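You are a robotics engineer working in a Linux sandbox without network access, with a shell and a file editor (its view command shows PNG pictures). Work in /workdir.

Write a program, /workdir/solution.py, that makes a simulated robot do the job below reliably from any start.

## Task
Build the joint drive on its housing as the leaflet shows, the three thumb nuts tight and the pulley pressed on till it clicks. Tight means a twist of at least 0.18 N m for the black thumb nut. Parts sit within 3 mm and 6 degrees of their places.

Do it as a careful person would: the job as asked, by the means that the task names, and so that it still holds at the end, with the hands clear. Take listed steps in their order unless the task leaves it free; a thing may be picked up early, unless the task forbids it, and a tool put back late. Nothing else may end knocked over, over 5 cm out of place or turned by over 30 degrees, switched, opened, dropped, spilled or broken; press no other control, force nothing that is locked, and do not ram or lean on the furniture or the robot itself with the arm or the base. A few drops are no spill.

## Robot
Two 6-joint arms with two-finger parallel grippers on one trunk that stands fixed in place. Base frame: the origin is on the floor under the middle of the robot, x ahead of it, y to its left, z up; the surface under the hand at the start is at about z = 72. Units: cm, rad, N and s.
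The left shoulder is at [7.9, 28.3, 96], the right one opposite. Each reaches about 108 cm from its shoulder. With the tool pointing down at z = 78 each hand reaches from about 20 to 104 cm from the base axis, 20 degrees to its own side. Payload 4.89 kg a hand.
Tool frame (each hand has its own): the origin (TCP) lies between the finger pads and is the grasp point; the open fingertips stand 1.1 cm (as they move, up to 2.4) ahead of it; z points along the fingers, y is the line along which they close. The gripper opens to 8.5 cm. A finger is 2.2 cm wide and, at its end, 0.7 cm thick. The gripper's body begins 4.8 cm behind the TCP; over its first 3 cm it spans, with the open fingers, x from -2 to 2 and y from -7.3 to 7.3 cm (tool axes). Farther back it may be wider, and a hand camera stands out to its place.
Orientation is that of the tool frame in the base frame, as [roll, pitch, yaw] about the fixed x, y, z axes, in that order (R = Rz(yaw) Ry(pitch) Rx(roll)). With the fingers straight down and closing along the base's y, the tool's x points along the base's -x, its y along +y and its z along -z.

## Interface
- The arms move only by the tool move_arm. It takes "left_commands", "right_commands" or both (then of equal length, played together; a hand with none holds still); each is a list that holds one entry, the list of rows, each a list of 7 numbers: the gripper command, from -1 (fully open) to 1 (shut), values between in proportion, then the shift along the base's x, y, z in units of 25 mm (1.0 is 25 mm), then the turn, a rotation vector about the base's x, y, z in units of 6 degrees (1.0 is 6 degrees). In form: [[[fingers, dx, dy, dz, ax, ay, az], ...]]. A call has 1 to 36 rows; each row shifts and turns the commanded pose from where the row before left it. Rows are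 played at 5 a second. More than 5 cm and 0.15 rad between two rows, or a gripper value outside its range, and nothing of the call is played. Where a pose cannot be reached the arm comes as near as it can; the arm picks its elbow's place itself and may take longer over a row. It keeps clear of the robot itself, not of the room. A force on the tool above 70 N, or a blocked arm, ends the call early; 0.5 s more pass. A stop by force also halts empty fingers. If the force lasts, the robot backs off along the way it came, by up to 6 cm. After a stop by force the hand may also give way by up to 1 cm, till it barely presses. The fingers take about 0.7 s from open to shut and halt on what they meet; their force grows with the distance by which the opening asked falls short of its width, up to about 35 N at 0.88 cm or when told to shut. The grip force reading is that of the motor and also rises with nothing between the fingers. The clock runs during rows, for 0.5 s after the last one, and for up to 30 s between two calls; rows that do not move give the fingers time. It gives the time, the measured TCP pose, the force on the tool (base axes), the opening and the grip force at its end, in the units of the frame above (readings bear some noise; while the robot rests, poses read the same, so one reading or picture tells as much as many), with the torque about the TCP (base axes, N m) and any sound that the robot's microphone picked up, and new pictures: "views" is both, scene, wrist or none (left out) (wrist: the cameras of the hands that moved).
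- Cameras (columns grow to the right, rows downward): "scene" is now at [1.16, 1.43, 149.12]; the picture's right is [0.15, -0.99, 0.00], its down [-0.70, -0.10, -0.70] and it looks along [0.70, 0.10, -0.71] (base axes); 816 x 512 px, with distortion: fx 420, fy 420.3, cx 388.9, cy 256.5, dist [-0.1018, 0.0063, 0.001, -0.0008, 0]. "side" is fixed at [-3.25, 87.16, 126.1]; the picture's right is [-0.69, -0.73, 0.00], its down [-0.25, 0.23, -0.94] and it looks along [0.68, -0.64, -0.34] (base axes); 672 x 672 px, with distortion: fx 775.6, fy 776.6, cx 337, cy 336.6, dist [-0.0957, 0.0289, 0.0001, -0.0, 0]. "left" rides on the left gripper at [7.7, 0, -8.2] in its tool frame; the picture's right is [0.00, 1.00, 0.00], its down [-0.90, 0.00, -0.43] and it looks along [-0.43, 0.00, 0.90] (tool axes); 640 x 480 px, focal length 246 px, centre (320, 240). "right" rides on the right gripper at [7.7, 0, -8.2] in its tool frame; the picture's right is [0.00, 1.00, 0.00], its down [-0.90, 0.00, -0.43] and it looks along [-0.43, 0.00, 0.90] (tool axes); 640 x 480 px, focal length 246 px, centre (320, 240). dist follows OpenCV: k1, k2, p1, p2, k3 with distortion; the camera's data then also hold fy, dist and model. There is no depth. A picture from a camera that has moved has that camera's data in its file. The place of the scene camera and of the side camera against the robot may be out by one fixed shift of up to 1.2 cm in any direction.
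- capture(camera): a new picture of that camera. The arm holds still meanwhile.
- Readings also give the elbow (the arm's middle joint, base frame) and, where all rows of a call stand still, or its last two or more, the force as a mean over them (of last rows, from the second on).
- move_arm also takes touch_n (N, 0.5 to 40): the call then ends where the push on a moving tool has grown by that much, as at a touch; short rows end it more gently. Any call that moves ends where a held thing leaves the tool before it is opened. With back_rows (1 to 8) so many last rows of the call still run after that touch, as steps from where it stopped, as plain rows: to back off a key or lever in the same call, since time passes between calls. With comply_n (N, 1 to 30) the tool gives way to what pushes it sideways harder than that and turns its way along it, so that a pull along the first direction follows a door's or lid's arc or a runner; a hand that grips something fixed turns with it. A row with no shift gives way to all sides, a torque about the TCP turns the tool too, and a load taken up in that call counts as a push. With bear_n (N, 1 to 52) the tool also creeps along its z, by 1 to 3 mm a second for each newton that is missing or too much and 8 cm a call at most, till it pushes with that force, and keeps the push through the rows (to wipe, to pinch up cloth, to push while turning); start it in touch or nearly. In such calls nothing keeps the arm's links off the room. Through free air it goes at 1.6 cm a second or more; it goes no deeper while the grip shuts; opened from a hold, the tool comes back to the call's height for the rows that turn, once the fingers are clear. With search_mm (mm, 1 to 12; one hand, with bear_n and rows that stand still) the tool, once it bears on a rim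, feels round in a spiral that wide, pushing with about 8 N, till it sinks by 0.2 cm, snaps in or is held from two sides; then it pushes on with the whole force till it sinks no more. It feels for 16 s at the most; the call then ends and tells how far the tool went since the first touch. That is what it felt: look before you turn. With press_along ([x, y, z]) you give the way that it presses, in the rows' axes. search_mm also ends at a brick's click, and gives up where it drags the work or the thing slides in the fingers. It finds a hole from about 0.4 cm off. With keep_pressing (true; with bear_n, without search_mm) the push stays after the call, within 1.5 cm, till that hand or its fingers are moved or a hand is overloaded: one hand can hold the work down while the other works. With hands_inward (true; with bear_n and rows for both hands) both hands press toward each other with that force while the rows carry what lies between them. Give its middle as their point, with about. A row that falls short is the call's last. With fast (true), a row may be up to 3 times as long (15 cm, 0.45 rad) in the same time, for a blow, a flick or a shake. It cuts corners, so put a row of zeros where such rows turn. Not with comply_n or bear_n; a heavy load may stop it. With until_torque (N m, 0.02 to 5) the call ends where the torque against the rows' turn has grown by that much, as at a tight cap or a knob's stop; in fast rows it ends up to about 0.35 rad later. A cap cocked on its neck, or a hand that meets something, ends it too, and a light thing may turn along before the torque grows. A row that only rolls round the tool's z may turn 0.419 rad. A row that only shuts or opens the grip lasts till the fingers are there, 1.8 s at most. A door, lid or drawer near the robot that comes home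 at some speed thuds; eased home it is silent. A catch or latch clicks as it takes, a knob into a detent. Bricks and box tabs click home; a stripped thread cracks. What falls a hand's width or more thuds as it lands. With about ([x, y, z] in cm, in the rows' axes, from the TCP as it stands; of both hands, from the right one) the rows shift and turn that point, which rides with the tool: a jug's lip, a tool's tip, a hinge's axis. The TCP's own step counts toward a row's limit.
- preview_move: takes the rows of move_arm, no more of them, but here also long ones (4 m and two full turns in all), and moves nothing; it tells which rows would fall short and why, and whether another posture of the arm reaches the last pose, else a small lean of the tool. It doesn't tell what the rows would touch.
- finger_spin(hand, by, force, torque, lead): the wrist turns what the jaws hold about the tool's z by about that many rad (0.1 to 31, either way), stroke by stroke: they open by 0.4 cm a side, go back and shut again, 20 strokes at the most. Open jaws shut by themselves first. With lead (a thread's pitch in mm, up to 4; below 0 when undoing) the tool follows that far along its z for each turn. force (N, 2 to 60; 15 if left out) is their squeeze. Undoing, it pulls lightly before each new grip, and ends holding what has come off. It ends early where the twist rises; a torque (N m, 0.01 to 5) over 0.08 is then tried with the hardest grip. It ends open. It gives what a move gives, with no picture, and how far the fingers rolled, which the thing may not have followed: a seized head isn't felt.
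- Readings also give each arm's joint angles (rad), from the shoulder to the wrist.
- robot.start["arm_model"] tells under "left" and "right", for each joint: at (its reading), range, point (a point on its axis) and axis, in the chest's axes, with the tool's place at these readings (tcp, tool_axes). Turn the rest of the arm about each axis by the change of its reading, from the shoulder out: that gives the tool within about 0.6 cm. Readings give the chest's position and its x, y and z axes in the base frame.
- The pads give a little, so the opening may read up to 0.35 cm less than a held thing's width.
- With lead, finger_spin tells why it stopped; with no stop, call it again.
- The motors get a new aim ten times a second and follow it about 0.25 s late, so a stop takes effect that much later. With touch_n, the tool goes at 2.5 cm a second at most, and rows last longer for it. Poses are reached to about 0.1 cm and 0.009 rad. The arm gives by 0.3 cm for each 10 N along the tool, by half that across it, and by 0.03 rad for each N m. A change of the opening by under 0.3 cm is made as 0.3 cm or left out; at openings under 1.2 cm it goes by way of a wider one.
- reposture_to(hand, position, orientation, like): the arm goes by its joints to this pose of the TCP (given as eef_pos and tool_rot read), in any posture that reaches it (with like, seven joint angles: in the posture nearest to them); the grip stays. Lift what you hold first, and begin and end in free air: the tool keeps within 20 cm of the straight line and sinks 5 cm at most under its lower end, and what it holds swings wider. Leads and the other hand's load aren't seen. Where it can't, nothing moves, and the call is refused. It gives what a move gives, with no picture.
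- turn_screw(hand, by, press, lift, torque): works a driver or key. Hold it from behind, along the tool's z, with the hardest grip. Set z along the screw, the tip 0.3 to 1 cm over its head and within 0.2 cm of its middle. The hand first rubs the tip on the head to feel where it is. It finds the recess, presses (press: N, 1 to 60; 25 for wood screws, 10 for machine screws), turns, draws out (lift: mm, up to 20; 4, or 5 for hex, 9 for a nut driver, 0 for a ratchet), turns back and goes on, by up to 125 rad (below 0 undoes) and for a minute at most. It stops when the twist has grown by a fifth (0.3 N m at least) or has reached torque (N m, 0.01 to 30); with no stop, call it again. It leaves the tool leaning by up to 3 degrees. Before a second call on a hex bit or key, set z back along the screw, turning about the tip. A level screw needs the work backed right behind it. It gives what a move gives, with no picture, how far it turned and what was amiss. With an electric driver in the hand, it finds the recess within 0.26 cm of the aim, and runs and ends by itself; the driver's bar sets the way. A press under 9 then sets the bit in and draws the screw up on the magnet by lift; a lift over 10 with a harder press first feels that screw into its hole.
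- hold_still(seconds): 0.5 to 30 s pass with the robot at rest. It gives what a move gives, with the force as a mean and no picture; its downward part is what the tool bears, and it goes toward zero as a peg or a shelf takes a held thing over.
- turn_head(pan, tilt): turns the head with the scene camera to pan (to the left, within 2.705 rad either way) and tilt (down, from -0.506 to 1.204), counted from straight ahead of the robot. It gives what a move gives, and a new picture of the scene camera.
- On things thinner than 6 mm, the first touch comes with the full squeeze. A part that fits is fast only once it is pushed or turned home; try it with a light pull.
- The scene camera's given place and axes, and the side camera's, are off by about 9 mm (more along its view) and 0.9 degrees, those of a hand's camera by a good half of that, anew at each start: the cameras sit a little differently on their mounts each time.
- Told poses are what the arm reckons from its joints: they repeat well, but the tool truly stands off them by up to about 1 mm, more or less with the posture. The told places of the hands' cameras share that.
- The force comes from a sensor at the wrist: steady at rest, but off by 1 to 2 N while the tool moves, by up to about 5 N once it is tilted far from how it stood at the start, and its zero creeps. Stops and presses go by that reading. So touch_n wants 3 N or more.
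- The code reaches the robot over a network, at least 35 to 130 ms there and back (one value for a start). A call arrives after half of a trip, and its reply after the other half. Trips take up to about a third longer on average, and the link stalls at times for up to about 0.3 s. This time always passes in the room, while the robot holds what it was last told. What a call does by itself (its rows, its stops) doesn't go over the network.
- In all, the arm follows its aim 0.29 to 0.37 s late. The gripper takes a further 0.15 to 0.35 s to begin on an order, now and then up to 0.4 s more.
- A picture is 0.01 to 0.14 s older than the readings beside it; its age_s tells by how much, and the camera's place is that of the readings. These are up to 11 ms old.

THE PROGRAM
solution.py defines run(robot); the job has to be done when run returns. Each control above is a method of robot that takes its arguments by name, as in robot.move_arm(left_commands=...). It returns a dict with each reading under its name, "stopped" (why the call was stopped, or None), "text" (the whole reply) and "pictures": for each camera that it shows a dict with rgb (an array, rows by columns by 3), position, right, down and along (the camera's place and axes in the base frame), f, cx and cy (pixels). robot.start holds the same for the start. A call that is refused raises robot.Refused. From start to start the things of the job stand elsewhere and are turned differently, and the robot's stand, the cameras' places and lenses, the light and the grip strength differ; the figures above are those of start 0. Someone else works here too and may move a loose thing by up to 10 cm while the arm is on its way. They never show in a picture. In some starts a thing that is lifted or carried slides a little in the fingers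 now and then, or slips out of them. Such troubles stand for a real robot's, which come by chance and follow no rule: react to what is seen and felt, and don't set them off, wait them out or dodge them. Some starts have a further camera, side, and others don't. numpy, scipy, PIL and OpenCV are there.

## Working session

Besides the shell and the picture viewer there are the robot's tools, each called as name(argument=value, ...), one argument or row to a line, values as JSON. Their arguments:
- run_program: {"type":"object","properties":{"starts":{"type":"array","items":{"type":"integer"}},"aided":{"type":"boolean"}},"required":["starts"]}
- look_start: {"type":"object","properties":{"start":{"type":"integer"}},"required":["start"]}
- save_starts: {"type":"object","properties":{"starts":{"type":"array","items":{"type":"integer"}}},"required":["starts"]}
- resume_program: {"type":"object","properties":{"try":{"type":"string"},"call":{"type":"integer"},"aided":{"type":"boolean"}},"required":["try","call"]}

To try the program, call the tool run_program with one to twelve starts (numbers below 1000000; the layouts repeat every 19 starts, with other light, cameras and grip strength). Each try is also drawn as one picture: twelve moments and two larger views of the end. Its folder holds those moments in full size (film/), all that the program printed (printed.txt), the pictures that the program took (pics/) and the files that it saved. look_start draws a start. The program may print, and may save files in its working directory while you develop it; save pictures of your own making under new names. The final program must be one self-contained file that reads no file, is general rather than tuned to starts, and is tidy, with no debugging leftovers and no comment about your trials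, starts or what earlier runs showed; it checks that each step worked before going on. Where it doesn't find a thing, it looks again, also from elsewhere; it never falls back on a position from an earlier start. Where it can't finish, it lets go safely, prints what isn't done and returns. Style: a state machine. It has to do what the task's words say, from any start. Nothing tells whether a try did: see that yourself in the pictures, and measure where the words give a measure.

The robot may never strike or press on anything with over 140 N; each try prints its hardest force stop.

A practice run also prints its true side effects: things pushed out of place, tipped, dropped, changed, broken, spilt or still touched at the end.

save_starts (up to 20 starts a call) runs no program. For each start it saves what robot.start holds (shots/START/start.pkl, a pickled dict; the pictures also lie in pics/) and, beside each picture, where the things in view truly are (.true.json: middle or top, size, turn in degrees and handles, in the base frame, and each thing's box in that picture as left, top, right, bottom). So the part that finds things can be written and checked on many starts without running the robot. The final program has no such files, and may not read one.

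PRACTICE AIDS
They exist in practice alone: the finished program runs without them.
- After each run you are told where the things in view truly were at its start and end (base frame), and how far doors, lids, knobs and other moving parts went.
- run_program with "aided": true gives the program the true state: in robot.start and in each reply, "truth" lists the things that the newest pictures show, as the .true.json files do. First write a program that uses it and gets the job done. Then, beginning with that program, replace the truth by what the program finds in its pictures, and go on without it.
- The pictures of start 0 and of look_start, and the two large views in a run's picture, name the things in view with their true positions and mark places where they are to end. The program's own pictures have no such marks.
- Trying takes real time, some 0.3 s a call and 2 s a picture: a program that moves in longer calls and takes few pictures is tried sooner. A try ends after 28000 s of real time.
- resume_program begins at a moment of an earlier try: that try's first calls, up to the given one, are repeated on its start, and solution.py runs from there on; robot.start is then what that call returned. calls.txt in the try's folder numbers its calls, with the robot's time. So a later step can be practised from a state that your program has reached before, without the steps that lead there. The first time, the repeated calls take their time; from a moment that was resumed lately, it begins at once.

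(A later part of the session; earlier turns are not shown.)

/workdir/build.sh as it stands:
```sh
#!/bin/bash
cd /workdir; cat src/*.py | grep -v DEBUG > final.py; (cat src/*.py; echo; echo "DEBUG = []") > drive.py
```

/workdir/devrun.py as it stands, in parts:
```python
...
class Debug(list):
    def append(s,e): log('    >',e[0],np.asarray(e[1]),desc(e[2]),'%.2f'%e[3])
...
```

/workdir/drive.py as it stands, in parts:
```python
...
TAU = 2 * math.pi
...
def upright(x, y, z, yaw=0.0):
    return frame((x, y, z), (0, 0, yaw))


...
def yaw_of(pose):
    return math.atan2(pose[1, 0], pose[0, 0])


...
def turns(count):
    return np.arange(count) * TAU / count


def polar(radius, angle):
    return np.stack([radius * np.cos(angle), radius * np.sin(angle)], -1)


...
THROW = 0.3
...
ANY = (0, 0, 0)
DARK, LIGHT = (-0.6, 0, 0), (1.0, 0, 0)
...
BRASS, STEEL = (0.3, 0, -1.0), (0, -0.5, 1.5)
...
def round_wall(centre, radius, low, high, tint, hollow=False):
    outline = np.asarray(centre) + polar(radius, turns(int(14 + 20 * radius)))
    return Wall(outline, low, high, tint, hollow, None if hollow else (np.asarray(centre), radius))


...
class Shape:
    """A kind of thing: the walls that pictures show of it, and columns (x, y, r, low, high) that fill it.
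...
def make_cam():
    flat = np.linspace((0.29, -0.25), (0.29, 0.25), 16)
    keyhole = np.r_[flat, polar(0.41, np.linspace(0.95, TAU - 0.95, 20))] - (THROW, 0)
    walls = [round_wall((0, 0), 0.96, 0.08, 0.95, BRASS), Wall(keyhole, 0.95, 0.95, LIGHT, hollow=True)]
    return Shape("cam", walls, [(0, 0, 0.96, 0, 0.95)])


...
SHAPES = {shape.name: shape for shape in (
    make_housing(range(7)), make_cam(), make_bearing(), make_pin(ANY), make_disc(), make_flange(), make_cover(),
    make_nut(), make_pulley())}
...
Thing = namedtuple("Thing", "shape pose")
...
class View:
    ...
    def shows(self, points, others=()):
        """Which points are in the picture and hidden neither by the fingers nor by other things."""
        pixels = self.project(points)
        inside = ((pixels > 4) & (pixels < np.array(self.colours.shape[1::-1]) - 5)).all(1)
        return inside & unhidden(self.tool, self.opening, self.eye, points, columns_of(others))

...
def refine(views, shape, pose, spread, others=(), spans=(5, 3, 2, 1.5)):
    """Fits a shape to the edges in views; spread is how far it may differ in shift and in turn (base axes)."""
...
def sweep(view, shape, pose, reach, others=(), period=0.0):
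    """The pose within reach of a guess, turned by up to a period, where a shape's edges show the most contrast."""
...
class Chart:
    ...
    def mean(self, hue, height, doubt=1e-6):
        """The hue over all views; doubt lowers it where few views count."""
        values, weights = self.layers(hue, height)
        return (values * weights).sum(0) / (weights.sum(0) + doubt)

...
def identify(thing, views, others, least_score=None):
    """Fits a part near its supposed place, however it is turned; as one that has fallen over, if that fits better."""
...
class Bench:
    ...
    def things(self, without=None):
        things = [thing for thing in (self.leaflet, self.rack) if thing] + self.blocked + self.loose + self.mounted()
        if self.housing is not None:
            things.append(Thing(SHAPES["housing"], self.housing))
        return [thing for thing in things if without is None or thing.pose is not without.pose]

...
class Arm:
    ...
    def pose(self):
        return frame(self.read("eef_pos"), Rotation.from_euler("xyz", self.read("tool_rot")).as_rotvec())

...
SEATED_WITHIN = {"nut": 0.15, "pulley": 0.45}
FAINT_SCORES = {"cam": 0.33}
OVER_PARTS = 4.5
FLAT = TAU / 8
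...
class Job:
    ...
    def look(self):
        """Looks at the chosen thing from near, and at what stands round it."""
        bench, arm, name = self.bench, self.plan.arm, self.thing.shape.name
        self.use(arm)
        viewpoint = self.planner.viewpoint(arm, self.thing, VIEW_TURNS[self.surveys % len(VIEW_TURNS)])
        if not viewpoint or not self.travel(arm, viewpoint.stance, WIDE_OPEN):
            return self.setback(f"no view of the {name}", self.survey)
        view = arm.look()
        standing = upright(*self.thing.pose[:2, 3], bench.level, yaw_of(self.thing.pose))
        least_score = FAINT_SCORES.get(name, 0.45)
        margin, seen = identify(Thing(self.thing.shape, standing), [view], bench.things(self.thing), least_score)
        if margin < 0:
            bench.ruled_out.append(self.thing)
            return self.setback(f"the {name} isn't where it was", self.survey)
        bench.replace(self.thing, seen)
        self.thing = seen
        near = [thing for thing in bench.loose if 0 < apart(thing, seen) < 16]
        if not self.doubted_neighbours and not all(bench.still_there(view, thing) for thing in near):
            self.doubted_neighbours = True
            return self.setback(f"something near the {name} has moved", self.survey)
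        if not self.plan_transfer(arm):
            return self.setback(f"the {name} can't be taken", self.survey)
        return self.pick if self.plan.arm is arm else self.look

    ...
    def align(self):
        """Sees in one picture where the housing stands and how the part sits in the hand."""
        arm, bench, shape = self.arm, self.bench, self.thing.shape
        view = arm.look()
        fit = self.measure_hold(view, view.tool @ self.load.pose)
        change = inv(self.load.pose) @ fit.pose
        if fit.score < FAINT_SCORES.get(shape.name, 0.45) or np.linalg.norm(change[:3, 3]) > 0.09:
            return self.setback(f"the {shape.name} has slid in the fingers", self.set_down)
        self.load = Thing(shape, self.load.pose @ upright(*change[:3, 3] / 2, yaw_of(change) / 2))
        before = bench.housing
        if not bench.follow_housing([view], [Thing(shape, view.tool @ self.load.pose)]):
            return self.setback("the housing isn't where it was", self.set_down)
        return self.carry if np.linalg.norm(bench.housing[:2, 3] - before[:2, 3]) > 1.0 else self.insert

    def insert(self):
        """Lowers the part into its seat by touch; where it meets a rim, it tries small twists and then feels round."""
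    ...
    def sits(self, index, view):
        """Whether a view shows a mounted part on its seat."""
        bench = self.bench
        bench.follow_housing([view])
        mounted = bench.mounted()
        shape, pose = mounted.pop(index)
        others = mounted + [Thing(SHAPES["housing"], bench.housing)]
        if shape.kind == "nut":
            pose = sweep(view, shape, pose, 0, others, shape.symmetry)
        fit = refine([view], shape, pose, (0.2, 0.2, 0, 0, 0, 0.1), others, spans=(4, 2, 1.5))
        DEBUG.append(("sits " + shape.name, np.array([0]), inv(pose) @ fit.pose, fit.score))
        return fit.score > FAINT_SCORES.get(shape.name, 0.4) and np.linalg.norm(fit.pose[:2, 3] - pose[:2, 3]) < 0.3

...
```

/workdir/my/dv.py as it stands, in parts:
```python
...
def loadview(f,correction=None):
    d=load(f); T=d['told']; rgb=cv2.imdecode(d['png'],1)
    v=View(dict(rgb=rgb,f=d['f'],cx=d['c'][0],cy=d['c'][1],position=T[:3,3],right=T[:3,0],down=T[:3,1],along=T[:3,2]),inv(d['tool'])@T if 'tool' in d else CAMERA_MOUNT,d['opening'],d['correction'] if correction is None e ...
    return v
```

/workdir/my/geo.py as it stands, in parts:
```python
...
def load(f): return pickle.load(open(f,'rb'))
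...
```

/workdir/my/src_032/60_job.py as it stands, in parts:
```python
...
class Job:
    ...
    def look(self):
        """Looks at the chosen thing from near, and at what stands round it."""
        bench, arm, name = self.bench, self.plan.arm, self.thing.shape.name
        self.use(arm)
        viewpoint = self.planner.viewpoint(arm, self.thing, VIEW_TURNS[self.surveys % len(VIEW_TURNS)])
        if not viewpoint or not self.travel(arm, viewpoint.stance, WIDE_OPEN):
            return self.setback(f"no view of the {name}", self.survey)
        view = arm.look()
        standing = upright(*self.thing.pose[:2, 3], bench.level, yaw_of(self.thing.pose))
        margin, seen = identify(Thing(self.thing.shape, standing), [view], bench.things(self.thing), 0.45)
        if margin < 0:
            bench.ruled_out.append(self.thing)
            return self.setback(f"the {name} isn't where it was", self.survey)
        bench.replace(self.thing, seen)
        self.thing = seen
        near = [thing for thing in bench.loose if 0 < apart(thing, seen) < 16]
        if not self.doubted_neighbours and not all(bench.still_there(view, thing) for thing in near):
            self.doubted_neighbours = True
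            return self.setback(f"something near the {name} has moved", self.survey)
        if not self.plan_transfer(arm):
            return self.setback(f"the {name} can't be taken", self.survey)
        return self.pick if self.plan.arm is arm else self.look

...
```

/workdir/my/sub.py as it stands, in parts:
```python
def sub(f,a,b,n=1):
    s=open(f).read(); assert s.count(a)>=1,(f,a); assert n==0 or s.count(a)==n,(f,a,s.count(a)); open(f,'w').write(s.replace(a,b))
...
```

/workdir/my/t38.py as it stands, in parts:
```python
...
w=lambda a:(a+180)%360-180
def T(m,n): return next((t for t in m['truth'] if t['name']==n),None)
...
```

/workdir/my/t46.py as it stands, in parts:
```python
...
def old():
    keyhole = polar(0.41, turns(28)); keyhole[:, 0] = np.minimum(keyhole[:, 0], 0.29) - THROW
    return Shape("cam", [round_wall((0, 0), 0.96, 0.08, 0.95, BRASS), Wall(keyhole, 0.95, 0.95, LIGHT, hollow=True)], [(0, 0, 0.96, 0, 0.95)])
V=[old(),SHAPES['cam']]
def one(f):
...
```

```bash
cd /workdir; python3 - <<'EOF'
import sys; sys.path.insert(0,'my')
from sub import *
sub(S,'''    flat = np.linspace((0.29, -0.25), (0.29, 0.25), 16)
    keyhole = np.r_[flat, polar(0.41, np.linspace(0.95, TAU - 0.95, 20))] - (THROW, 0)
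''','''    keyhole = polar(0.41, turns(28))
    keyhole[:, 0] = np.minimum(keyhole[:, 0], 0.29) - THROW
''')
sub(J,'FAINT_SCORES = {"cam": 0.33}\n','')
sub(J,'''        least_score = FAINT_SCORES.get(name, 0.45)
        margin, seen = identify(Thing(self.thing.shape, standing), [view], bench.things(self.thing), least_score)
''','''        margin, seen = identify(Thing(self.thing.shape, standing), [view], bench.things(self.thing), 0.45)
''')
sub(J,'FAINT_SCORES.get(shape.name, 0.45)','0.45'); sub(J,'FAINT_SCORES.get(shape.name, 0.4)','0.4')
EOF
./build.sh; cat > my/t47.py <<'EOF'
from dv import *
import multiprocessing as mp
from t38 import T,w
def one(f):
    v=loadview(f); m=v.meta
    if not m['truth'] or not T(m,'brass cam'): return
    t=T(m,'brass cam'); kind=f.split('_')[-2]
    if t['tilt']>3: return
    if kind=='align': P=v.tool@m['in_hand']; sp=(.3,.3,.02,0,0,.15)
    else:
        c=[p for n,p in m['loose'] if n=='cam']
        if not c: return
        P=c[0]; sp=(.5,.5,.02,0,0,.15)
    if np.linalg.norm(P[:2,3]-t['centre'][:2])>.6: return
    P=upright(*P[:3,3],math.radians(t['yaw'])+np.random.default_rng(len(f)+int(t['yaw'])%100).normal(0,.04))
    a=refine([v],SHAPES['cam'],P,sp,spans=(4,2,1.5)); e=a.pose[:2,3]-v.eye[:2]
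    return kind,w(t['yaw']-math.degrees(math.atan2(e[1],e[0]))),w(math.degrees(yaw_of(a.pose))-t['yaw']),a.score,w(math.degrees(yaw_of(inv(v.tool)@a.pose) ))
if __name__=='__main__':
    fs=sum((glob.glob(f'runs/{p}_*/0*_{k}_cam.vw') for p in('02[0-9]','0[34]*') for k in('look','pick','align')),[])
    with mp.Pool(2) as p: R=[r for r in p.map(one,sorted(fs)) if r]
    for ks in(('look',),('pick','align')):
        A=np.array([r[1:] for r in R if r[0] in ks]); print(ks,len(A))
        for c in range(-180,180,30):
            s=abs(w(A[:,0]-c))<=15; 
            if s.any(): print('  rel %4d n%3d mean %5.1f rms %4.1f max %4.1f score %.2f'%(c,s.sum(),A[s,1].mean(),np.sqrt((A[s,1]**2).mean()),abs(A[s,1]).max(),A[s,2].mean()))
EOF
python3 my/t47.py; sed -n 1,215p src/50_plan.py
```

```text
('look',) 123
  rel -180 n 11 mean  -0.1 rms  1.6 max  2.7 score 0.74
  rel -150 n 10 mean   0.1 rms  2.6 max  5.5 score 0.80
  rel -120 n 14 mean   0.0 rms  2.9 max  6.6 score 0.72
  rel  -90 n 10 mean  -2.2 rms  2.5 max  4.2 score 0.77
  rel  -60 n 10 mean  -1.0 rms  1.9 max  3.4 score 0.77
  rel  -30 n  7 mean  -0.9 rms  2.2 max  4.0 score 0.78
  rel    0 n  8 mean  -0.4 rms  2.5 max  4.0 score 0.84
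  rel   30 n 10 mean  -1.2 rms  2.1 max  3.9 score 0.83
  rel   60 n 14 mean   1.1 rms  1.8 max  3.4 score 0.76
  rel   90 n 16 mean   1.2 rms  2.1 max  4.0 score 0.82
  rel  120 n  2 mean   1.4 rms  1.8 max  2.6 score 0.88
  rel  150 n 11 mean  -0.0 rms  0.4 max  1.0 score 0.81
('pick', 'align') 225
  rel -180 n113 mean   0.6 rms  2.0 max  6.8 score 0.76
  rel  -90 n  1 mean  -1.3 rms  1.3 max  1.3 score 0.62
  rel  -60 n  2 mean   0.1 rms  0.2 max  0.3 score 0.81
  rel  -30 n  1 mean  -3.3 rms  3.3 max  3.3 score 0.80
  rel    0 n103 mean  -0.5 rms  2.5 max  6.3 score 0.76
  rel   30 n  2 mean   1.3 rms  1.3 max  1.6 score 0.84
  rel   60 n  1 mean  -0.3 rms  0.3 max  0.3 score 0.82
  rel   90 n  2 mean   2.1 rms  2.3 max  3.1 score 0.88


# ---------------------------------------------------------------- planning

# How a shape is held: across which width, with the fingertips how far above its foot, at which yaws against its own,
# and how far ahead of its middle the fingers may close.
Grip = namedtuple("Grip", "width height yaws offsets")
GRIPS = {
    "housing": Grip(0.8, 5.7, turns(4), (0,)),
    "cam": Grip(1.92, 0.2, turns(24), (0,)),
    "bearing": Grip(3.2, 0.2, turns(24), (0,)),
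    "pin": Grip(1.0, 1.4, turns(24), (0, 0.3, -0.3, 0.45, -0.45)),
    "lying pin": Grip(1.0, 0.15, turns(2), (0.7, -0.7)),
    "disc": Grip(5.4, 1.6, turns(6), (0,)),
    "flange": Grip(2.4, 1.5, turns(24), (0,)),
    "cover": Grip(3.8, 0.75, turns(24), (0,)),
    "nut": Grip(2.4, 0.9, turns(8) + TAU / 16, (0,)),
    "lying nut": Grip(2.4, 0.15, turns(2), (0, 0.3, -0.3)),
    "leaning nut": Grip(2.4, 0.15, turns(2), (0, 0.3, -0.3)),
    "upturned nut": Grip(2.4, 0.15, turns(8), (0, 0.5, -0.5)),
    "pulley": Grip(3.6, 0.2, turns(24), (0,)),
}
# Grips for a thing in a tight spot that is only to be set down elsewhere: a round one at any yaw and off its middle,
# a lying pin by its ends.
ROUGH_GRIPS = {name: GRIPS[name]._replace(yaws=turns(32), offsets=(0, 0.4, -0.4))
               for name in ("cam", "bearing", "flange", "cover", "nut", "pulley")}
ROUGH_GRIPS["lying pin"] = Grip(2.4, 0.15, turns(2) + TAU / 4, (0, 0.4, -0.4, 0.8, -0.8))
TIPPING_LEANS, REACHING_LEANS = (-0.96, -0.79, -0.54, 0.54, 0.61, 0.79), np.arange(0, 0.8, 0.125)
RELEASE = 0.8
HOLDER_TIP = (0.98, 0, 2.26)
CAMERA_PLACE = (7.7, 0, -8.2)

Grasp = namedtuple("Grasp", "merit stance grip opening load")
Placing = namedtuple("Placing", "merit stance target")
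Transfer = namedtuple("Transfer", "merit arm grasp direct")
Bracing = namedtuple("Bracing", "merit worker least_yaw most_yaw holder stance")


def best_of(options):
    return max(options, key=lambda option: option.merit, default=None)


def gripper_balls(opening):
    """Balls (x, y, z, r) that fill the gripper, in the tool frame."""
    half, tip = opening / 2, tip_reach(opening)
    side = [(x, half + 0.33, tip - back, 0.33) for back in (0.33, 1.2, 2.4) for x in np.linspace(-0.75, 0.75, 5)]
    side += [(x, half + 0.75, tip - back, 0.5) for back in (1.2, 2.3, 3.4) for x in (-0.5, 0, 0.5)]
    side += [(0, half + 1.5, tip - 5.7, 1.8), (0, 2.5, -6.8, 2.0), (0, 3.8 + 0.35 * half, -6.8, 2.0)]
    middle = [(0, 0, -6.8, 2.0), (0, 0, -12, 3.8), (0, 0, -18, 4.5), (0, 0, -25, 5.5),
              (-3.3, 0, -10.2, 2.1), (5.0, 0, -11, 2.3), (8.1, 0, -10, 2.3)]
    return np.r_[side, np.array(side) * [1, -1, 1, 1], middle]


def load_balls(shape, in_hand):
    """Balls that stand for a held thing, in the tool frame."""
    x, y, radius, low, _ = shape.columns.T
    return np.c_[apply(in_hand, np.c_[x, y, low + radius]), radius]


def placed(balls, stance):
    return np.c_[apply(tool_frame(stance), balls[:, :3]), balls[:, 3]]


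def gaps(balls, columns):
    """The sideways and the upward gap between each ball and each column that is near."""
    columns = columns[np.linalg.norm(columns[:, :2] - balls[0, :2], axis=1) < 32]
    sideways = np.linalg.norm(balls[:, None, :2] - columns[:, :2], axis=-1) - balls[:, 3:] - columns[:, 2]
    return sideways, (balls[:, 2] - balls[:, 3])[:, None] - columns[:, 4]


def stance_for(target, in_hand):
    """The stance that brings a held thing to a pose."""
    stance = stance_of(target @ inv(in_hand))
    stance[:3] += target[:3, 3] - apply(tool_frame(stance), in_hand[:3, 3])
    return stance


def grasp_stance(thing, yaw, lean=0.0, offset=0.0, grips=GRIPS):
    """The stance in which the fingers close on a thing; when they lean against its axis, their lower corners do."""
    grip = grips[thing.shape.name]
    corner = 0.45 * np.clip(lean / 0.35, -1, 1)
    height = grip.height + 0.4 + (0.7 - abs(corner)) * abs(math.sin(lean))
    slant = thing.pose @ upright(0, 0, 0, -yaw_of(thing.pose))
    stance = np.r_[0, 0, 0, stance_of(slant @ tool_frame((0, 0, 0, yaw, lean)))[3:]]
    stance[:3] = (apply(slant, np.r_[polar(offset, yaw), height])
                  - apply(tool_frame(stance), (corner, 0, tip_reach(grip.width) - 0.4)))
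    return stance


def raised(stance, height):
    return stance + [0, 0, height, 0, 0]


class Planner:
    """Chooses arms, stances and routes that keep clear of what stands on the bench."""

    def __init__(self, bench, arms):
        self.bench, self.arms = bench, arms

    def clearance(self, stance, openings, columns):
        """The gripper's least sideways gap at a stance; below zero if it would meet something or the bench."""
        balls = placed(np.concatenate([gripper_balls(opening) for opening in openings]), stance)
        if (balls[:, 2] - 1.2 * balls[:, 3]).min() < self.bench.level:
            return -1.0
        sideways, upward = gaps(balls, columns)
        return sideways[upward < 0.3 * balls[:, 3:]].min(initial=9.0)

    def safe_height(self, stance, balls, columns, floor):
        """The least height of the TCP at which all balls stay above a floor and above what is near them."""
        balls = placed(balls, stance)
        sideways, upward = gaps(balls, columns)
        over_floor = (balls[:, 2] - balls[:, 3]).min() - self.bench.level - floor
        return stance[2] - min(over_floor, upward[sideways < 1.5].min(initial=99) - 0.9)

    def route(self, arm, goal, balls, columns, floor):
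        """Stances that lead up, over whatever is in the way, and down to a goal, all within the arm's reach."""
        start, goal = arm.unwound(arm.stance), arm.unwound(goal)
        leg = goal - start
        count = math.ceil(max(np.linalg.norm(leg[:2]) / 3.5, np.linalg.norm(leg[3:]) / 0.135, 0.1))
        path = np.linspace(start, goal, count + 1)
        for stance in path[1:-1]:
            stance[:2] += unit(arm.base[:2] - stance[:2]) * max(0.0, 0.5 - arm.posture(raised(stance, 6))[1])
        needed = np.array([max(self.safe_height(stance, balls, columns, floor), path[:, 2].min()) for stance in path])
        needed[[0, -1]] = np.maximum(needed[[0, -1]], (start[2], goal[2]))
        steps_between = np.abs(np.arange(count + 1)[:, None] - np.arange(count + 1))
        path[:, 2] = (needed - 2.8 * np.maximum(steps_between - 1, 0)).max(1)
        return [*path, goal]

    def viewpoint(self, arm, thing, liked_turn):
        """A stance from which the camera sees a thing from near and from straight above, as far as possible."""
        shape, spot = thing.shape, thing.pose[:3, 3]
        columns, hiding = columns_of(self.bench.things()), columns_of(self.bench.things(thing))
        points, balls = apply(thing.pose, shape.rims[:, 12::3].reshape(-1, 3)), gripper_balls(WIDE_OPEN)
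        heading = arm.posture(np.r_[spot, 0, 0])[0]
        options = []
        for turn, ahead, lean in itertools.product(np.linspace(-1.5, 1.5, 7), (7.7, 4, 0, -4, -8, -12), (0, 0.3)):
            stance = np.r_[spot[:2] + polar(ahead, heading + turn), spot[2], heading + turn, lean]
            stance[2] = self.safe_height(stance, balls, columns, spot[2] - self.bench.level + 5.5 + 0.4 * shape.radius)
            if arm.reaches(stance):
                tool = tool_frame(stance)
                eye = apply(tool, CAMERA_PLACE)
                seen = unhidden(tool, WIDE_OPEN, eye, points, hiding).mean()
                cost = np.linalg.norm(eye - spot) + np.linalg.norm(eye[:2] - spot[:2]) + 2 * abs(turn - liked_turn)
                options.append(Placing(40 * seen - cost, stance, None))
        return best_of(options)

    def grasps(self, thing, leans, righting=False, grips=GRIPS):
        """The ways to close the fingers on a thing without meeting anything else, and so to right it, if asked."""
        shape, grip = thing.shape, grips.get(thing.shape.name)
        if not grip or righting and not shape.righted:
            return
        columns = columns_of(self.bench.things(thing))
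        for turn, lean, offset in itertools.product(grip.yaws, leans, grip.offsets):
            stance = grasp_stance(thing, yaw_of(thing.pose) + turn, lean, offset, grips)
            if not any(arm.reaches(stance) for arm in self.arms):
                continue
            hold = inv(tool_frame(stance)) @ thing.pose @ upright(0, 0, 0, 0 if shape.symmetry else turn)
            loads = [Thing(shape.righted, hold @ stand) for stand in shape.stands] if righting else [Thing(shape, hold)]
            loads = [load for load in loads if self.can_stand(load, grip.width)]
            for play in (1.8, 1.0):
                clear = self.clearance(stance, (grip.width, grip.width + play), columns)
                if clear > 0.2:
                    merit = min(clear, 1.2) + 0.5 * play - 0.6 * abs(offset) - 2 * abs(lean) - 10 * abs(hold[1, 2])
                    yield from (Grasp(merit, stance, grip, grip.width + play, load) for load in loads)

    def can_stand(self, load, width):
        """Whether the fingers meet a thing at about one height, and can stand it on the bare bench."""
        stance = stance_for(upright(0, 0, self.bench.level), load.pose)
        return (abs(load.pose[1, 2]) * width < 0.7 and -1 < stance[4] < 0.8
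                and self.clearance(stance, (width,), np.zeros((0, 5))) > 0)

    def seatings(self, thing, in_hand):
        """The ways to bring a held part to a free seat on the housing without meeting anything else."""
        kind, width = thing.shape.kind, GRIPS[thing.shape.name].width
        columns = columns_of(self.bench.things(thing))
        keyed = thing.shape.symmetry and kind != "nut"
        yaws = turns(round(TAU / thing.shape.symmetry) if keyed else 28)
        options = []
        for place, yaw in itertools.product(self.bench.open_places(kind), yaws):
            stance = stance_for(self.bench.housing @ upright(*place, yaw), in_hand)
            clear = self.clearance(raised(stance, 0.15), (width, width + RELEASE), columns)
            if clear > 0:
                options.append(Placing(4 * min(clear, 0.6), stance, upright(*place, yaw)))
        return options

    def for_arm(self, arm, options, from_yaw=None):
        """The options that an arm can reach, marked down for how far its wrist has to turn."""
        for option in options:
            if arm.reaches(option.stance, 0.5) and arm.reaches(raised(option.stance, 4.5), 0.2):
                heading, spare, _ = arm.posture(option.stance)
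                yaw = arm.unwound(option.stance)[3]
                turning = 0.15 * abs(yaw - heading) + (0 if from_yaw is None else 0.08 * abs(yaw - from_yaw))
                yield option._replace(merit=option.merit - turning + 0.15 * min(spare, 3))

    def transfer(self, thing, due, preferred):
        """How to take a thing: to its seat if it is due and one arm can, else to be set down, upright and in reach."""
        for options in (self.direct(thing) if due else (), self.staged(thing, TIPPING_LEANS, True),
                        self.staged(thing, REACHING_LEANS), self.staged(thing, REACHING_LEANS, grips=ROUGH_GRIPS)):
            best = best_of(option._replace(merit=option.merit + 0.6 * (option.arm is preferred)) for option in options)
            if best:
                return best
        return None

    def direct(self, thing):
        grasps, seatings = list(self.grasps(thing, (0,))), {}
        for arm in self.arms:
            for grasp in self.for_arm(arm, grasps):
                key = tuple(grasp.load.pose.round(2).ravel())
                if key not in seatings:
                    seatings[key] = self.seatings(thing, grasp.load.pose)
                if (arm, key) not in seatings:
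                    seatings[arm, key] = best_of(self.for_arm(arm, seatings[key]))
                if seatings[arm, key]:
                    yield Transfer(grasp.merit + seatings[arm, key].merit, arm, grasp, True)
```

```bash
cd /workdir; cat > my/t48.py <<'EOF'
from dv import *
import multiprocessing as mp
from t38 import T,w
def shp(walls): return Shape('bearing',walls,[(0,0,1.6,0,1.0)],0)
V={'red':SHAPES['bearing']}
for n,t in(('any',ANY),('dark',DARK),('steel',STEEL),('mix',(-0.4,0,0.6))):
    V['wall '+n]=shp([round_wall((0,0),1.6,0,1.0,t)]); V['top '+n]=shp([round_wall((0,0),1.55,1.0,1.0,t)])
def one(d):
    try:
        st=pickle.load(open(sorted(glob.glob(d+'/state_*_choose.pkl'))[0],'rb')); fs=sorted(glob.glob(d+'/0*_survey_*.vw'))[:8]
        vs=[loadview(f,st['_arms'][load(f)['arm']=='right'][0]) for f in fs]
    except Exception as e: return
    if len(vs)<8 or int(os.path.basename(fs[0])[:4])>4: return
    b=st['bench']; tb=[t['centre'][:2] for v in vs for t in v.meta['truth'] or [] if t['name']=='ball bearing']
    if not tb: return
    rng=np.random.default_rng(0); out=[]
    pins=[t.pose[:2,3] for t in b.loose if t.shape.kind=='pin']
    for k,spot in enumerate([np.array(tb[0])]+pins[:4]):
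        P=upright(*(spot+rng.normal(0,.2,2)),b.level); others=[t for t in b.things() if t.shape.kind not in('pin','bearing')]
        views=sorted([v for v in vs if v.shows(P[None,:3,3]+[0,0,.9],others)[0]],key=lambda v:np.linalg.norm(v.eye-P[:3,3]))[:3]
        row=[]
        for S in V.values():
            f=refine(views,S,sweep(views[0],S,P,.9,others),(1,1,0,0,0,.3),others,spans=(3,2,1.5)); row.append((f.score,np.linalg.norm(f.pose[:2,3]-spot)))
        out.append(row)
    return d,np.array(out)
if __name__=='__main__':
    with mp.Pool(2) as p: R=[r for r in p.map(one,sorted(glob.glob('runs/02[56]_*')+glob.glob('runs/0[34]*_*'))) if r]
    print(len(R)); A=np.array([r[1][0] for r in R]); F=np.concatenate([r[1][1:] for r in R])
    for k,n in enumerate(V): print('%-11s true'%n,np.sort(A[:,k,0])[:7].round(2),'med %.2f'%np.median(A[:,k,0]),'| false',np.sort(F[:,k,0])[-5:].round(2),'med %.2f'%np.median(F[:,k,0]),'| off max %.2f'%A[:,k,1].max())
EOF
time python3 my/t48.py
```

```text
multiprocessing.pool.RemoteTraceback: 
"""
Traceback (most recent call last):
  File "/workdir/my/t48.py", line 19, in one
    P=upright(*(spot+rng.normal(0,.2,2)),b.level); others=[t for t in b.things() if t.shape.kind not in('pin','bearing')]
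                                                                      ~~~~~~~~^^
  File "/workdir/drive.py", line 754, in things
    things = [thing for thing in (self.leaflet, self.rack) if thing] + self.blocked + self.loose + self.mounted()
                                                                       ^^^^^^^^^^^^
AttributeError: 'Bench' object has no attribute 'blocked'
"""

The above exception was the direct cause of the following exception:

Traceback (most recent call last):
  File "/workdir/my/t48.py", line 27, in <module>
    with mp.Pool(2) as p: R=[r for r in p.map(one,sorted(glob.glob('runs/02[56]_*')+glob.glob('runs/0[34]*_*'))) if r]
                                        ~~~~~^^^^^^^^^^^^^^^^^^^^^^^^^^^^^^^^^^^^^^^^^^^^^^^^^^^^^^^^^^^^^^^^^^^
AttributeError: 'Bench' object has no attribute 'blocked'

real	0m21.243s
user	0m36.512s
sys	0m0.771s
```

```bash
cd /workdir; ls; cmp solution.py my/final_032.py && echo same; wc -l src/*.py final.py; cat my/t48.py; grep -n "def identify" -A60 src/35_bench.py
```

```text
__pycache__
build.sh
devlib.py
devrun.py
drive.py
drive_old.py
exp1.py
exp2.py
exp3.py
final.py
my
pics
runs
shots
solution.py
src
start0
same
    24 src/00_head.py
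   120 src/10_geometry.py
   221 src/20_shapes.py
   187 src/30_vision.py
   396 src/35_bench.py
   116 src/40_arm.py
   282 src/50_plan.py
   543 src/60_job.py
  1877 final.py
  3766 total
from dv import *
import multiprocessing as mp
from t38 import T,w
def shp(walls): return Shape('bearing',walls,[(0,0,1.6,0,1.0)],0)
V={'red':SHAPES['bearing']}
for n,t in(('any',ANY),('dark',DARK),('steel',STEEL),('mix',(-0.4,0,0.6))):
    V['wall '+n]=shp([round_wall((0,0),1.6,0,1.0,t)]); V['top '+n]=shp([round_wall((0,0),1.55,1.0,1.0,t)])
def one(d):
    try:
        st=pickle.load(open(sorted(glob.glob(d+'/state_*_choose.pkl'))[0],'rb')); fs=sorted(glob.glob(d+'/0*_survey_*.vw'))[:8]
        vs=[loadview(f,st['_arms'][load(f)['arm']=='right'][0]) for f in fs]
    except Exception as e: return
    if len(vs)<8 or int(os.path.basename(fs[0])[:4])>4: return
    b=st['bench']; tb=[t['centre'][:2] for v in vs for t in v.meta['truth'] or [] if t['name']=='ball bearing']
    if not tb: return
    rng=np.random.default_rng(0); out=[]
    pins=[t.pose[:2,3] for t in b.loose if t.shape.kind=='pin']
    for k,spot in enumerate([np.array(tb[0])]+pins[:4]):
        P=upright(*(spot+rng.normal(0,.2,2)),b.level); others=[t for t in b.things() if t.shape.kind not in('pin','bearing')]
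        views=sorted([v for v in vs if v.shows(P[None,:3,3]+[0,0,.9],others)[0]],key=lambda v:np.linalg.norm(v.eye-P[:3,3]))[:3]
        row=[]
        for S in V.values():
            f=refine(views,S,sweep(views[0],S,P,.9,others),(1,1,0,0,0,.3),others,spans=(3,2,1.5)); row.append((f.score,np.linalg.norm(f.pose[:2,3]-spot)))
        out.append(row)
    return d,np.array(out)
if __name__=='__main__':
    with mp.Pool(2) as p: R=[r for r in p.map(one,sorted(glob.glob('runs/02[56]_*')+glob.glob('runs/0[34]*_*'))) if r]
    print(len(R)); A=np.array([r[1][0] for r in R]); F=np.concatenate([r[1][1:] for r in R])
    for k,n in enumerate(V): print('%-11s true'%n,np.sort(A[:,k,0])[:7].round(2),'med %.2f'%np.median(A[:,k,0]),'| false',np.sort(F[:,k,0])[-5:].round(2),'med %.2f'%np.median(F[:,k,0]),'| off max %.2f'%A[:,k,1].max())
149:def identify(thing, views, others, least_score=None):
150-    """Fits a part near its supposed place, however it is turned; as one that has fallen over, if that fits better."""
151-    candidates = []
152-    for shape in sorted(shapes_of(thing.shape.kind), key=lambda shape: shape is not thing.shape):
153-        pose = sweep(views[0], shape, thing.pose, 0.5 + 0.25 * shape.radius, others, shape.symmetry)
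154-        fit = refine(views, shape, pose, (1, 1, 0, 0, 0, 0.3), others, spans=(3, 2, 1.5))
155-        if LOOKS[shape.name].hue == "steel":
156-            fit = Fit(fit.pose, band_score(views, fit.pose, others))
157-        elif shape.radius > 3 and 0.2 < fit.score < 0.6:
158-            fit = fit_askew(views, shape, fit.pose, others)
159-        DEBUG.append((("top " if least_score else "") + shape.name, thing.pose[:2, 3], *fit))
160-        candidates.append(Candidate(fit.score - (least_score or LOOKS[shape.name].score), Thing(shape, fit.pose)))
161-        if candidates[-1].margin > SURE_MARGIN:
162-            break
163-    return max(candidates, key=lambda candidate: candidate.margin)
164-
165-
166-def round_patch(radius):
167-    return cv2.getStructuringElement(cv2.MORPH_ELLIPSE, (2 * int(radius / CELL + 0.6) + 1,) * 2)
168-
169-
170-def largest_region(mask, deep, wide):
171-    """The largest piece of a mask once its holes are filled and all that is smaller than a rectangle is gone."""
172-    rectangle = np.ones((round(deep / CELL) | 1, round(wide / CELL) | 1))
173-    filled = ndimage.binary_fill_holes(mask).astype(np.uint8)
174-    labels, _ = ndimage.label(cv2.morphologyEx(filled, cv2.MORPH_OPEN, rectangle))
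175-    return labels == 1 + np.bincount(labels.ravel(), minlength=2)[1:].argmax()
176-
177-
178-def fixture(level, cells, radius, tops):
179-    """A thing that is no part of the drive, as columns on cells of the bench."""
180-    columns = np.column_stack(np.broadcast_arrays(*cells.T, radius, 0.0, tops))
181-    return Thing(Shape("fixture", [], columns), upright(0, 0, level))
182-
183-
184-class Bench:
185-    """What stands on the bench, as far as pictures have shown it."""
186-
187-    def __init__(self):
188-        self.level = ROUGH_LEVEL
189-        self.outline = None
190-        self.leaflet = None
191-        self.rack = None
192-        self.housing = None
193-        self.built = []
194-        self.loose = []
195-        self.blocked = []
196-        self.ruled_out = []
197-
198-    def mounted(self):
199-        return [Thing(shape, self.housing @ seat) for shape, seat in self.built]
200-
201-    def things(self, without=None):
202-        things = [thing for thing in (self.leaflet, self.rack) if thing] + self.blocked + self.loose + self.mounted()
203-        if self.housing is not None:
204-            things.append(Thing(SHAPES["housing"], self.housing))
205-        return [thing for thing in things if without is None or thing.pose is not without.pose]
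206-
207-    def replace(self, old, new):
208-        """Notes that a thing now stands elsewhere, or, without a new one, that it's no longer loose."""
209-        if new is not None and new.shape.kind == "housing":
```

```bash
cd /workdir; sed -i "s/b=st\['bench'\]; tb/b=st['bench']; b.blocked=[]; tb/" my/t48.py; cd my; cat dv.py | head -40; cd ..; time python3 my/t48.py
```

```text
import sys; sys.path.insert(0,'/workdir'); sys.path.insert(0,'/workdir/my')
from drive import *
from geo import load, sheet, gam
import time, glob, pickle, os
np.set_printoptions(precision=3,suppress=True,linewidth=200)
CAMERA_MOUNT = frame((7.68, 0, -8.22), (0, -0.4443, 0)) @ frame(turn=(0, 0, TAU / 4))
NAMES={'pin holder':'rack','drive housing':'housing','brass cam':'cam','ball bearing':'bearing','orange lobed disc':'disc','steel pin':'pin','blue output flange':'flange','white cover':'cover','black thumb nut':'nut','red pulley':'pulley','leaflet':'leaflet'}
def overlay(view,items,size=500,half=None,g=.75,centre=None):
    """items: list of (shape,pose,others)"""
    E=[view.match(s,p,o,1.5)+(view.edges(s,p,o)[1],) for s,p,o in items]
    px=np.concatenate([e[4] for e in E]) if len(E) else np.zeros((0,2))
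    if len(px)==0: px=np.array([[220,140],[420,340.]])
    c=(px.min(0)+px.max(0))/2 if centre is None else np.array(centre,float); half=half or max(np.ptp(px,axis=0).max()/2*1.15+6,18); k=size/2/half
    M=np.array([[k,0,size/2-k*c[0]],[0,k,size/2-k*c[1]]])
    im=gam(np.clip(cv2.warpAffine(view.rgb,M,(size,size),flags=cv2.INTER_CUBIC),0,255),g).copy()
    for pts,f,n,w,p in E:
        for a,b,ww in zip(p,f,w):
            ok=ww>.4 and np.linalg.norm(a-b)<.9
            cv2.circle(im,tuple(np.round((M@[*a,1])*16).astype(int)),20,(0,255,0) if ok else (255,0,255),-1,cv2.LINE_AA,4)
    return im
def label(im,t):
    im=im.copy(); cv2.putText(im,t,(3,14),0,.45,(0,0,0),3); cv2.putText(im,t,(3,14),0,.45,(255,255,0),1); return im
def desc(P): return '%.3f %.3f %.3f yaw %.1f tilt %.1f'%(*P[:3,3],math.degrees(yaw_of(P)),math.degrees(tilt_of(P)))
def loadview(f,correction=None):
    d=load(f); T=d['told']; rgb=cv2.imdecode(d['png'],1)
    v=View(dict(rgb=rgb,f=d['f'],cx=d['c'][0],cy=d['c'][1],position=T[:3,3],right=T[:3,0],down=T[:3,1],along=T[:3,2]),inv(d['tool'])@T if 'tool' in d else CAMERA_MOUNT,d['opening'],d['correction'] if correction is None else correction); v.meta=d; v.rgb=rgb.astype(np.float32); v.file=f
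    return v
78
red         true [0.09 0.12 0.16 0.19 0.25 0.27 0.27] med 0.55 | false [0.09 0.09 0.1  0.1  0.15] med 0.02 | off max 0.57
wall any    true [0.51 0.53 0.54 0.56 0.57 0.58 0.59] med 0.71 | false [0.31 0.31 0.32 0.34 0.43] med 0.18 | off max 0.34
top any     true [0.51 0.61 0.65 0.68 0.69 0.69 0.69] med 0.80 | false [0.34 0.34 0.35 0.35 0.36] med 0.16 | off max 0.39
wall dark   true [0.28 0.28 0.3  0.31 0.32 0.34 0.35] med 0.71 | false [0.22 0.23 0.24 0.25 0.38] med 0.13 | off max 0.78
top dark    true [0.26 0.26 0.27 0.29 0.3  0.31 0.31] med 0.49 | false [0.25 0.25 0.26 0.26 0.29] med 0.13 | off max 0.77
wall steel  true [0.18 0.22 0.23 0.23 0.24 0.24 0.24] med 0.35 | false [0.16 0.16 0.17 0.21 0.21] med 0.07 | off max 1.13
top steel   true [0.27 0.29 0.3  0.32 0.33 0.34 0.35] med 0.45 | false [0.17 0.18 0.19 0.19 0.28] med 0.08 | off max 0.54
wall mix    true [0.15 0.17 0.2  0.2  0.27 0.29 0.31] med 0.70 | false [0.18 0.18 0.2  0.23 0.25] med 0.08 | off max 0.59
top mix     true [0.13 0.14 0.14 0.19 0.2  0.22 0.24] med 0.48 | false [0.16 0.18 0.18 0.2  0.3 ] med 0.07 | off max 0.75
real	0m27.445s
user	0m49.346s
sys	0m0.982s
```

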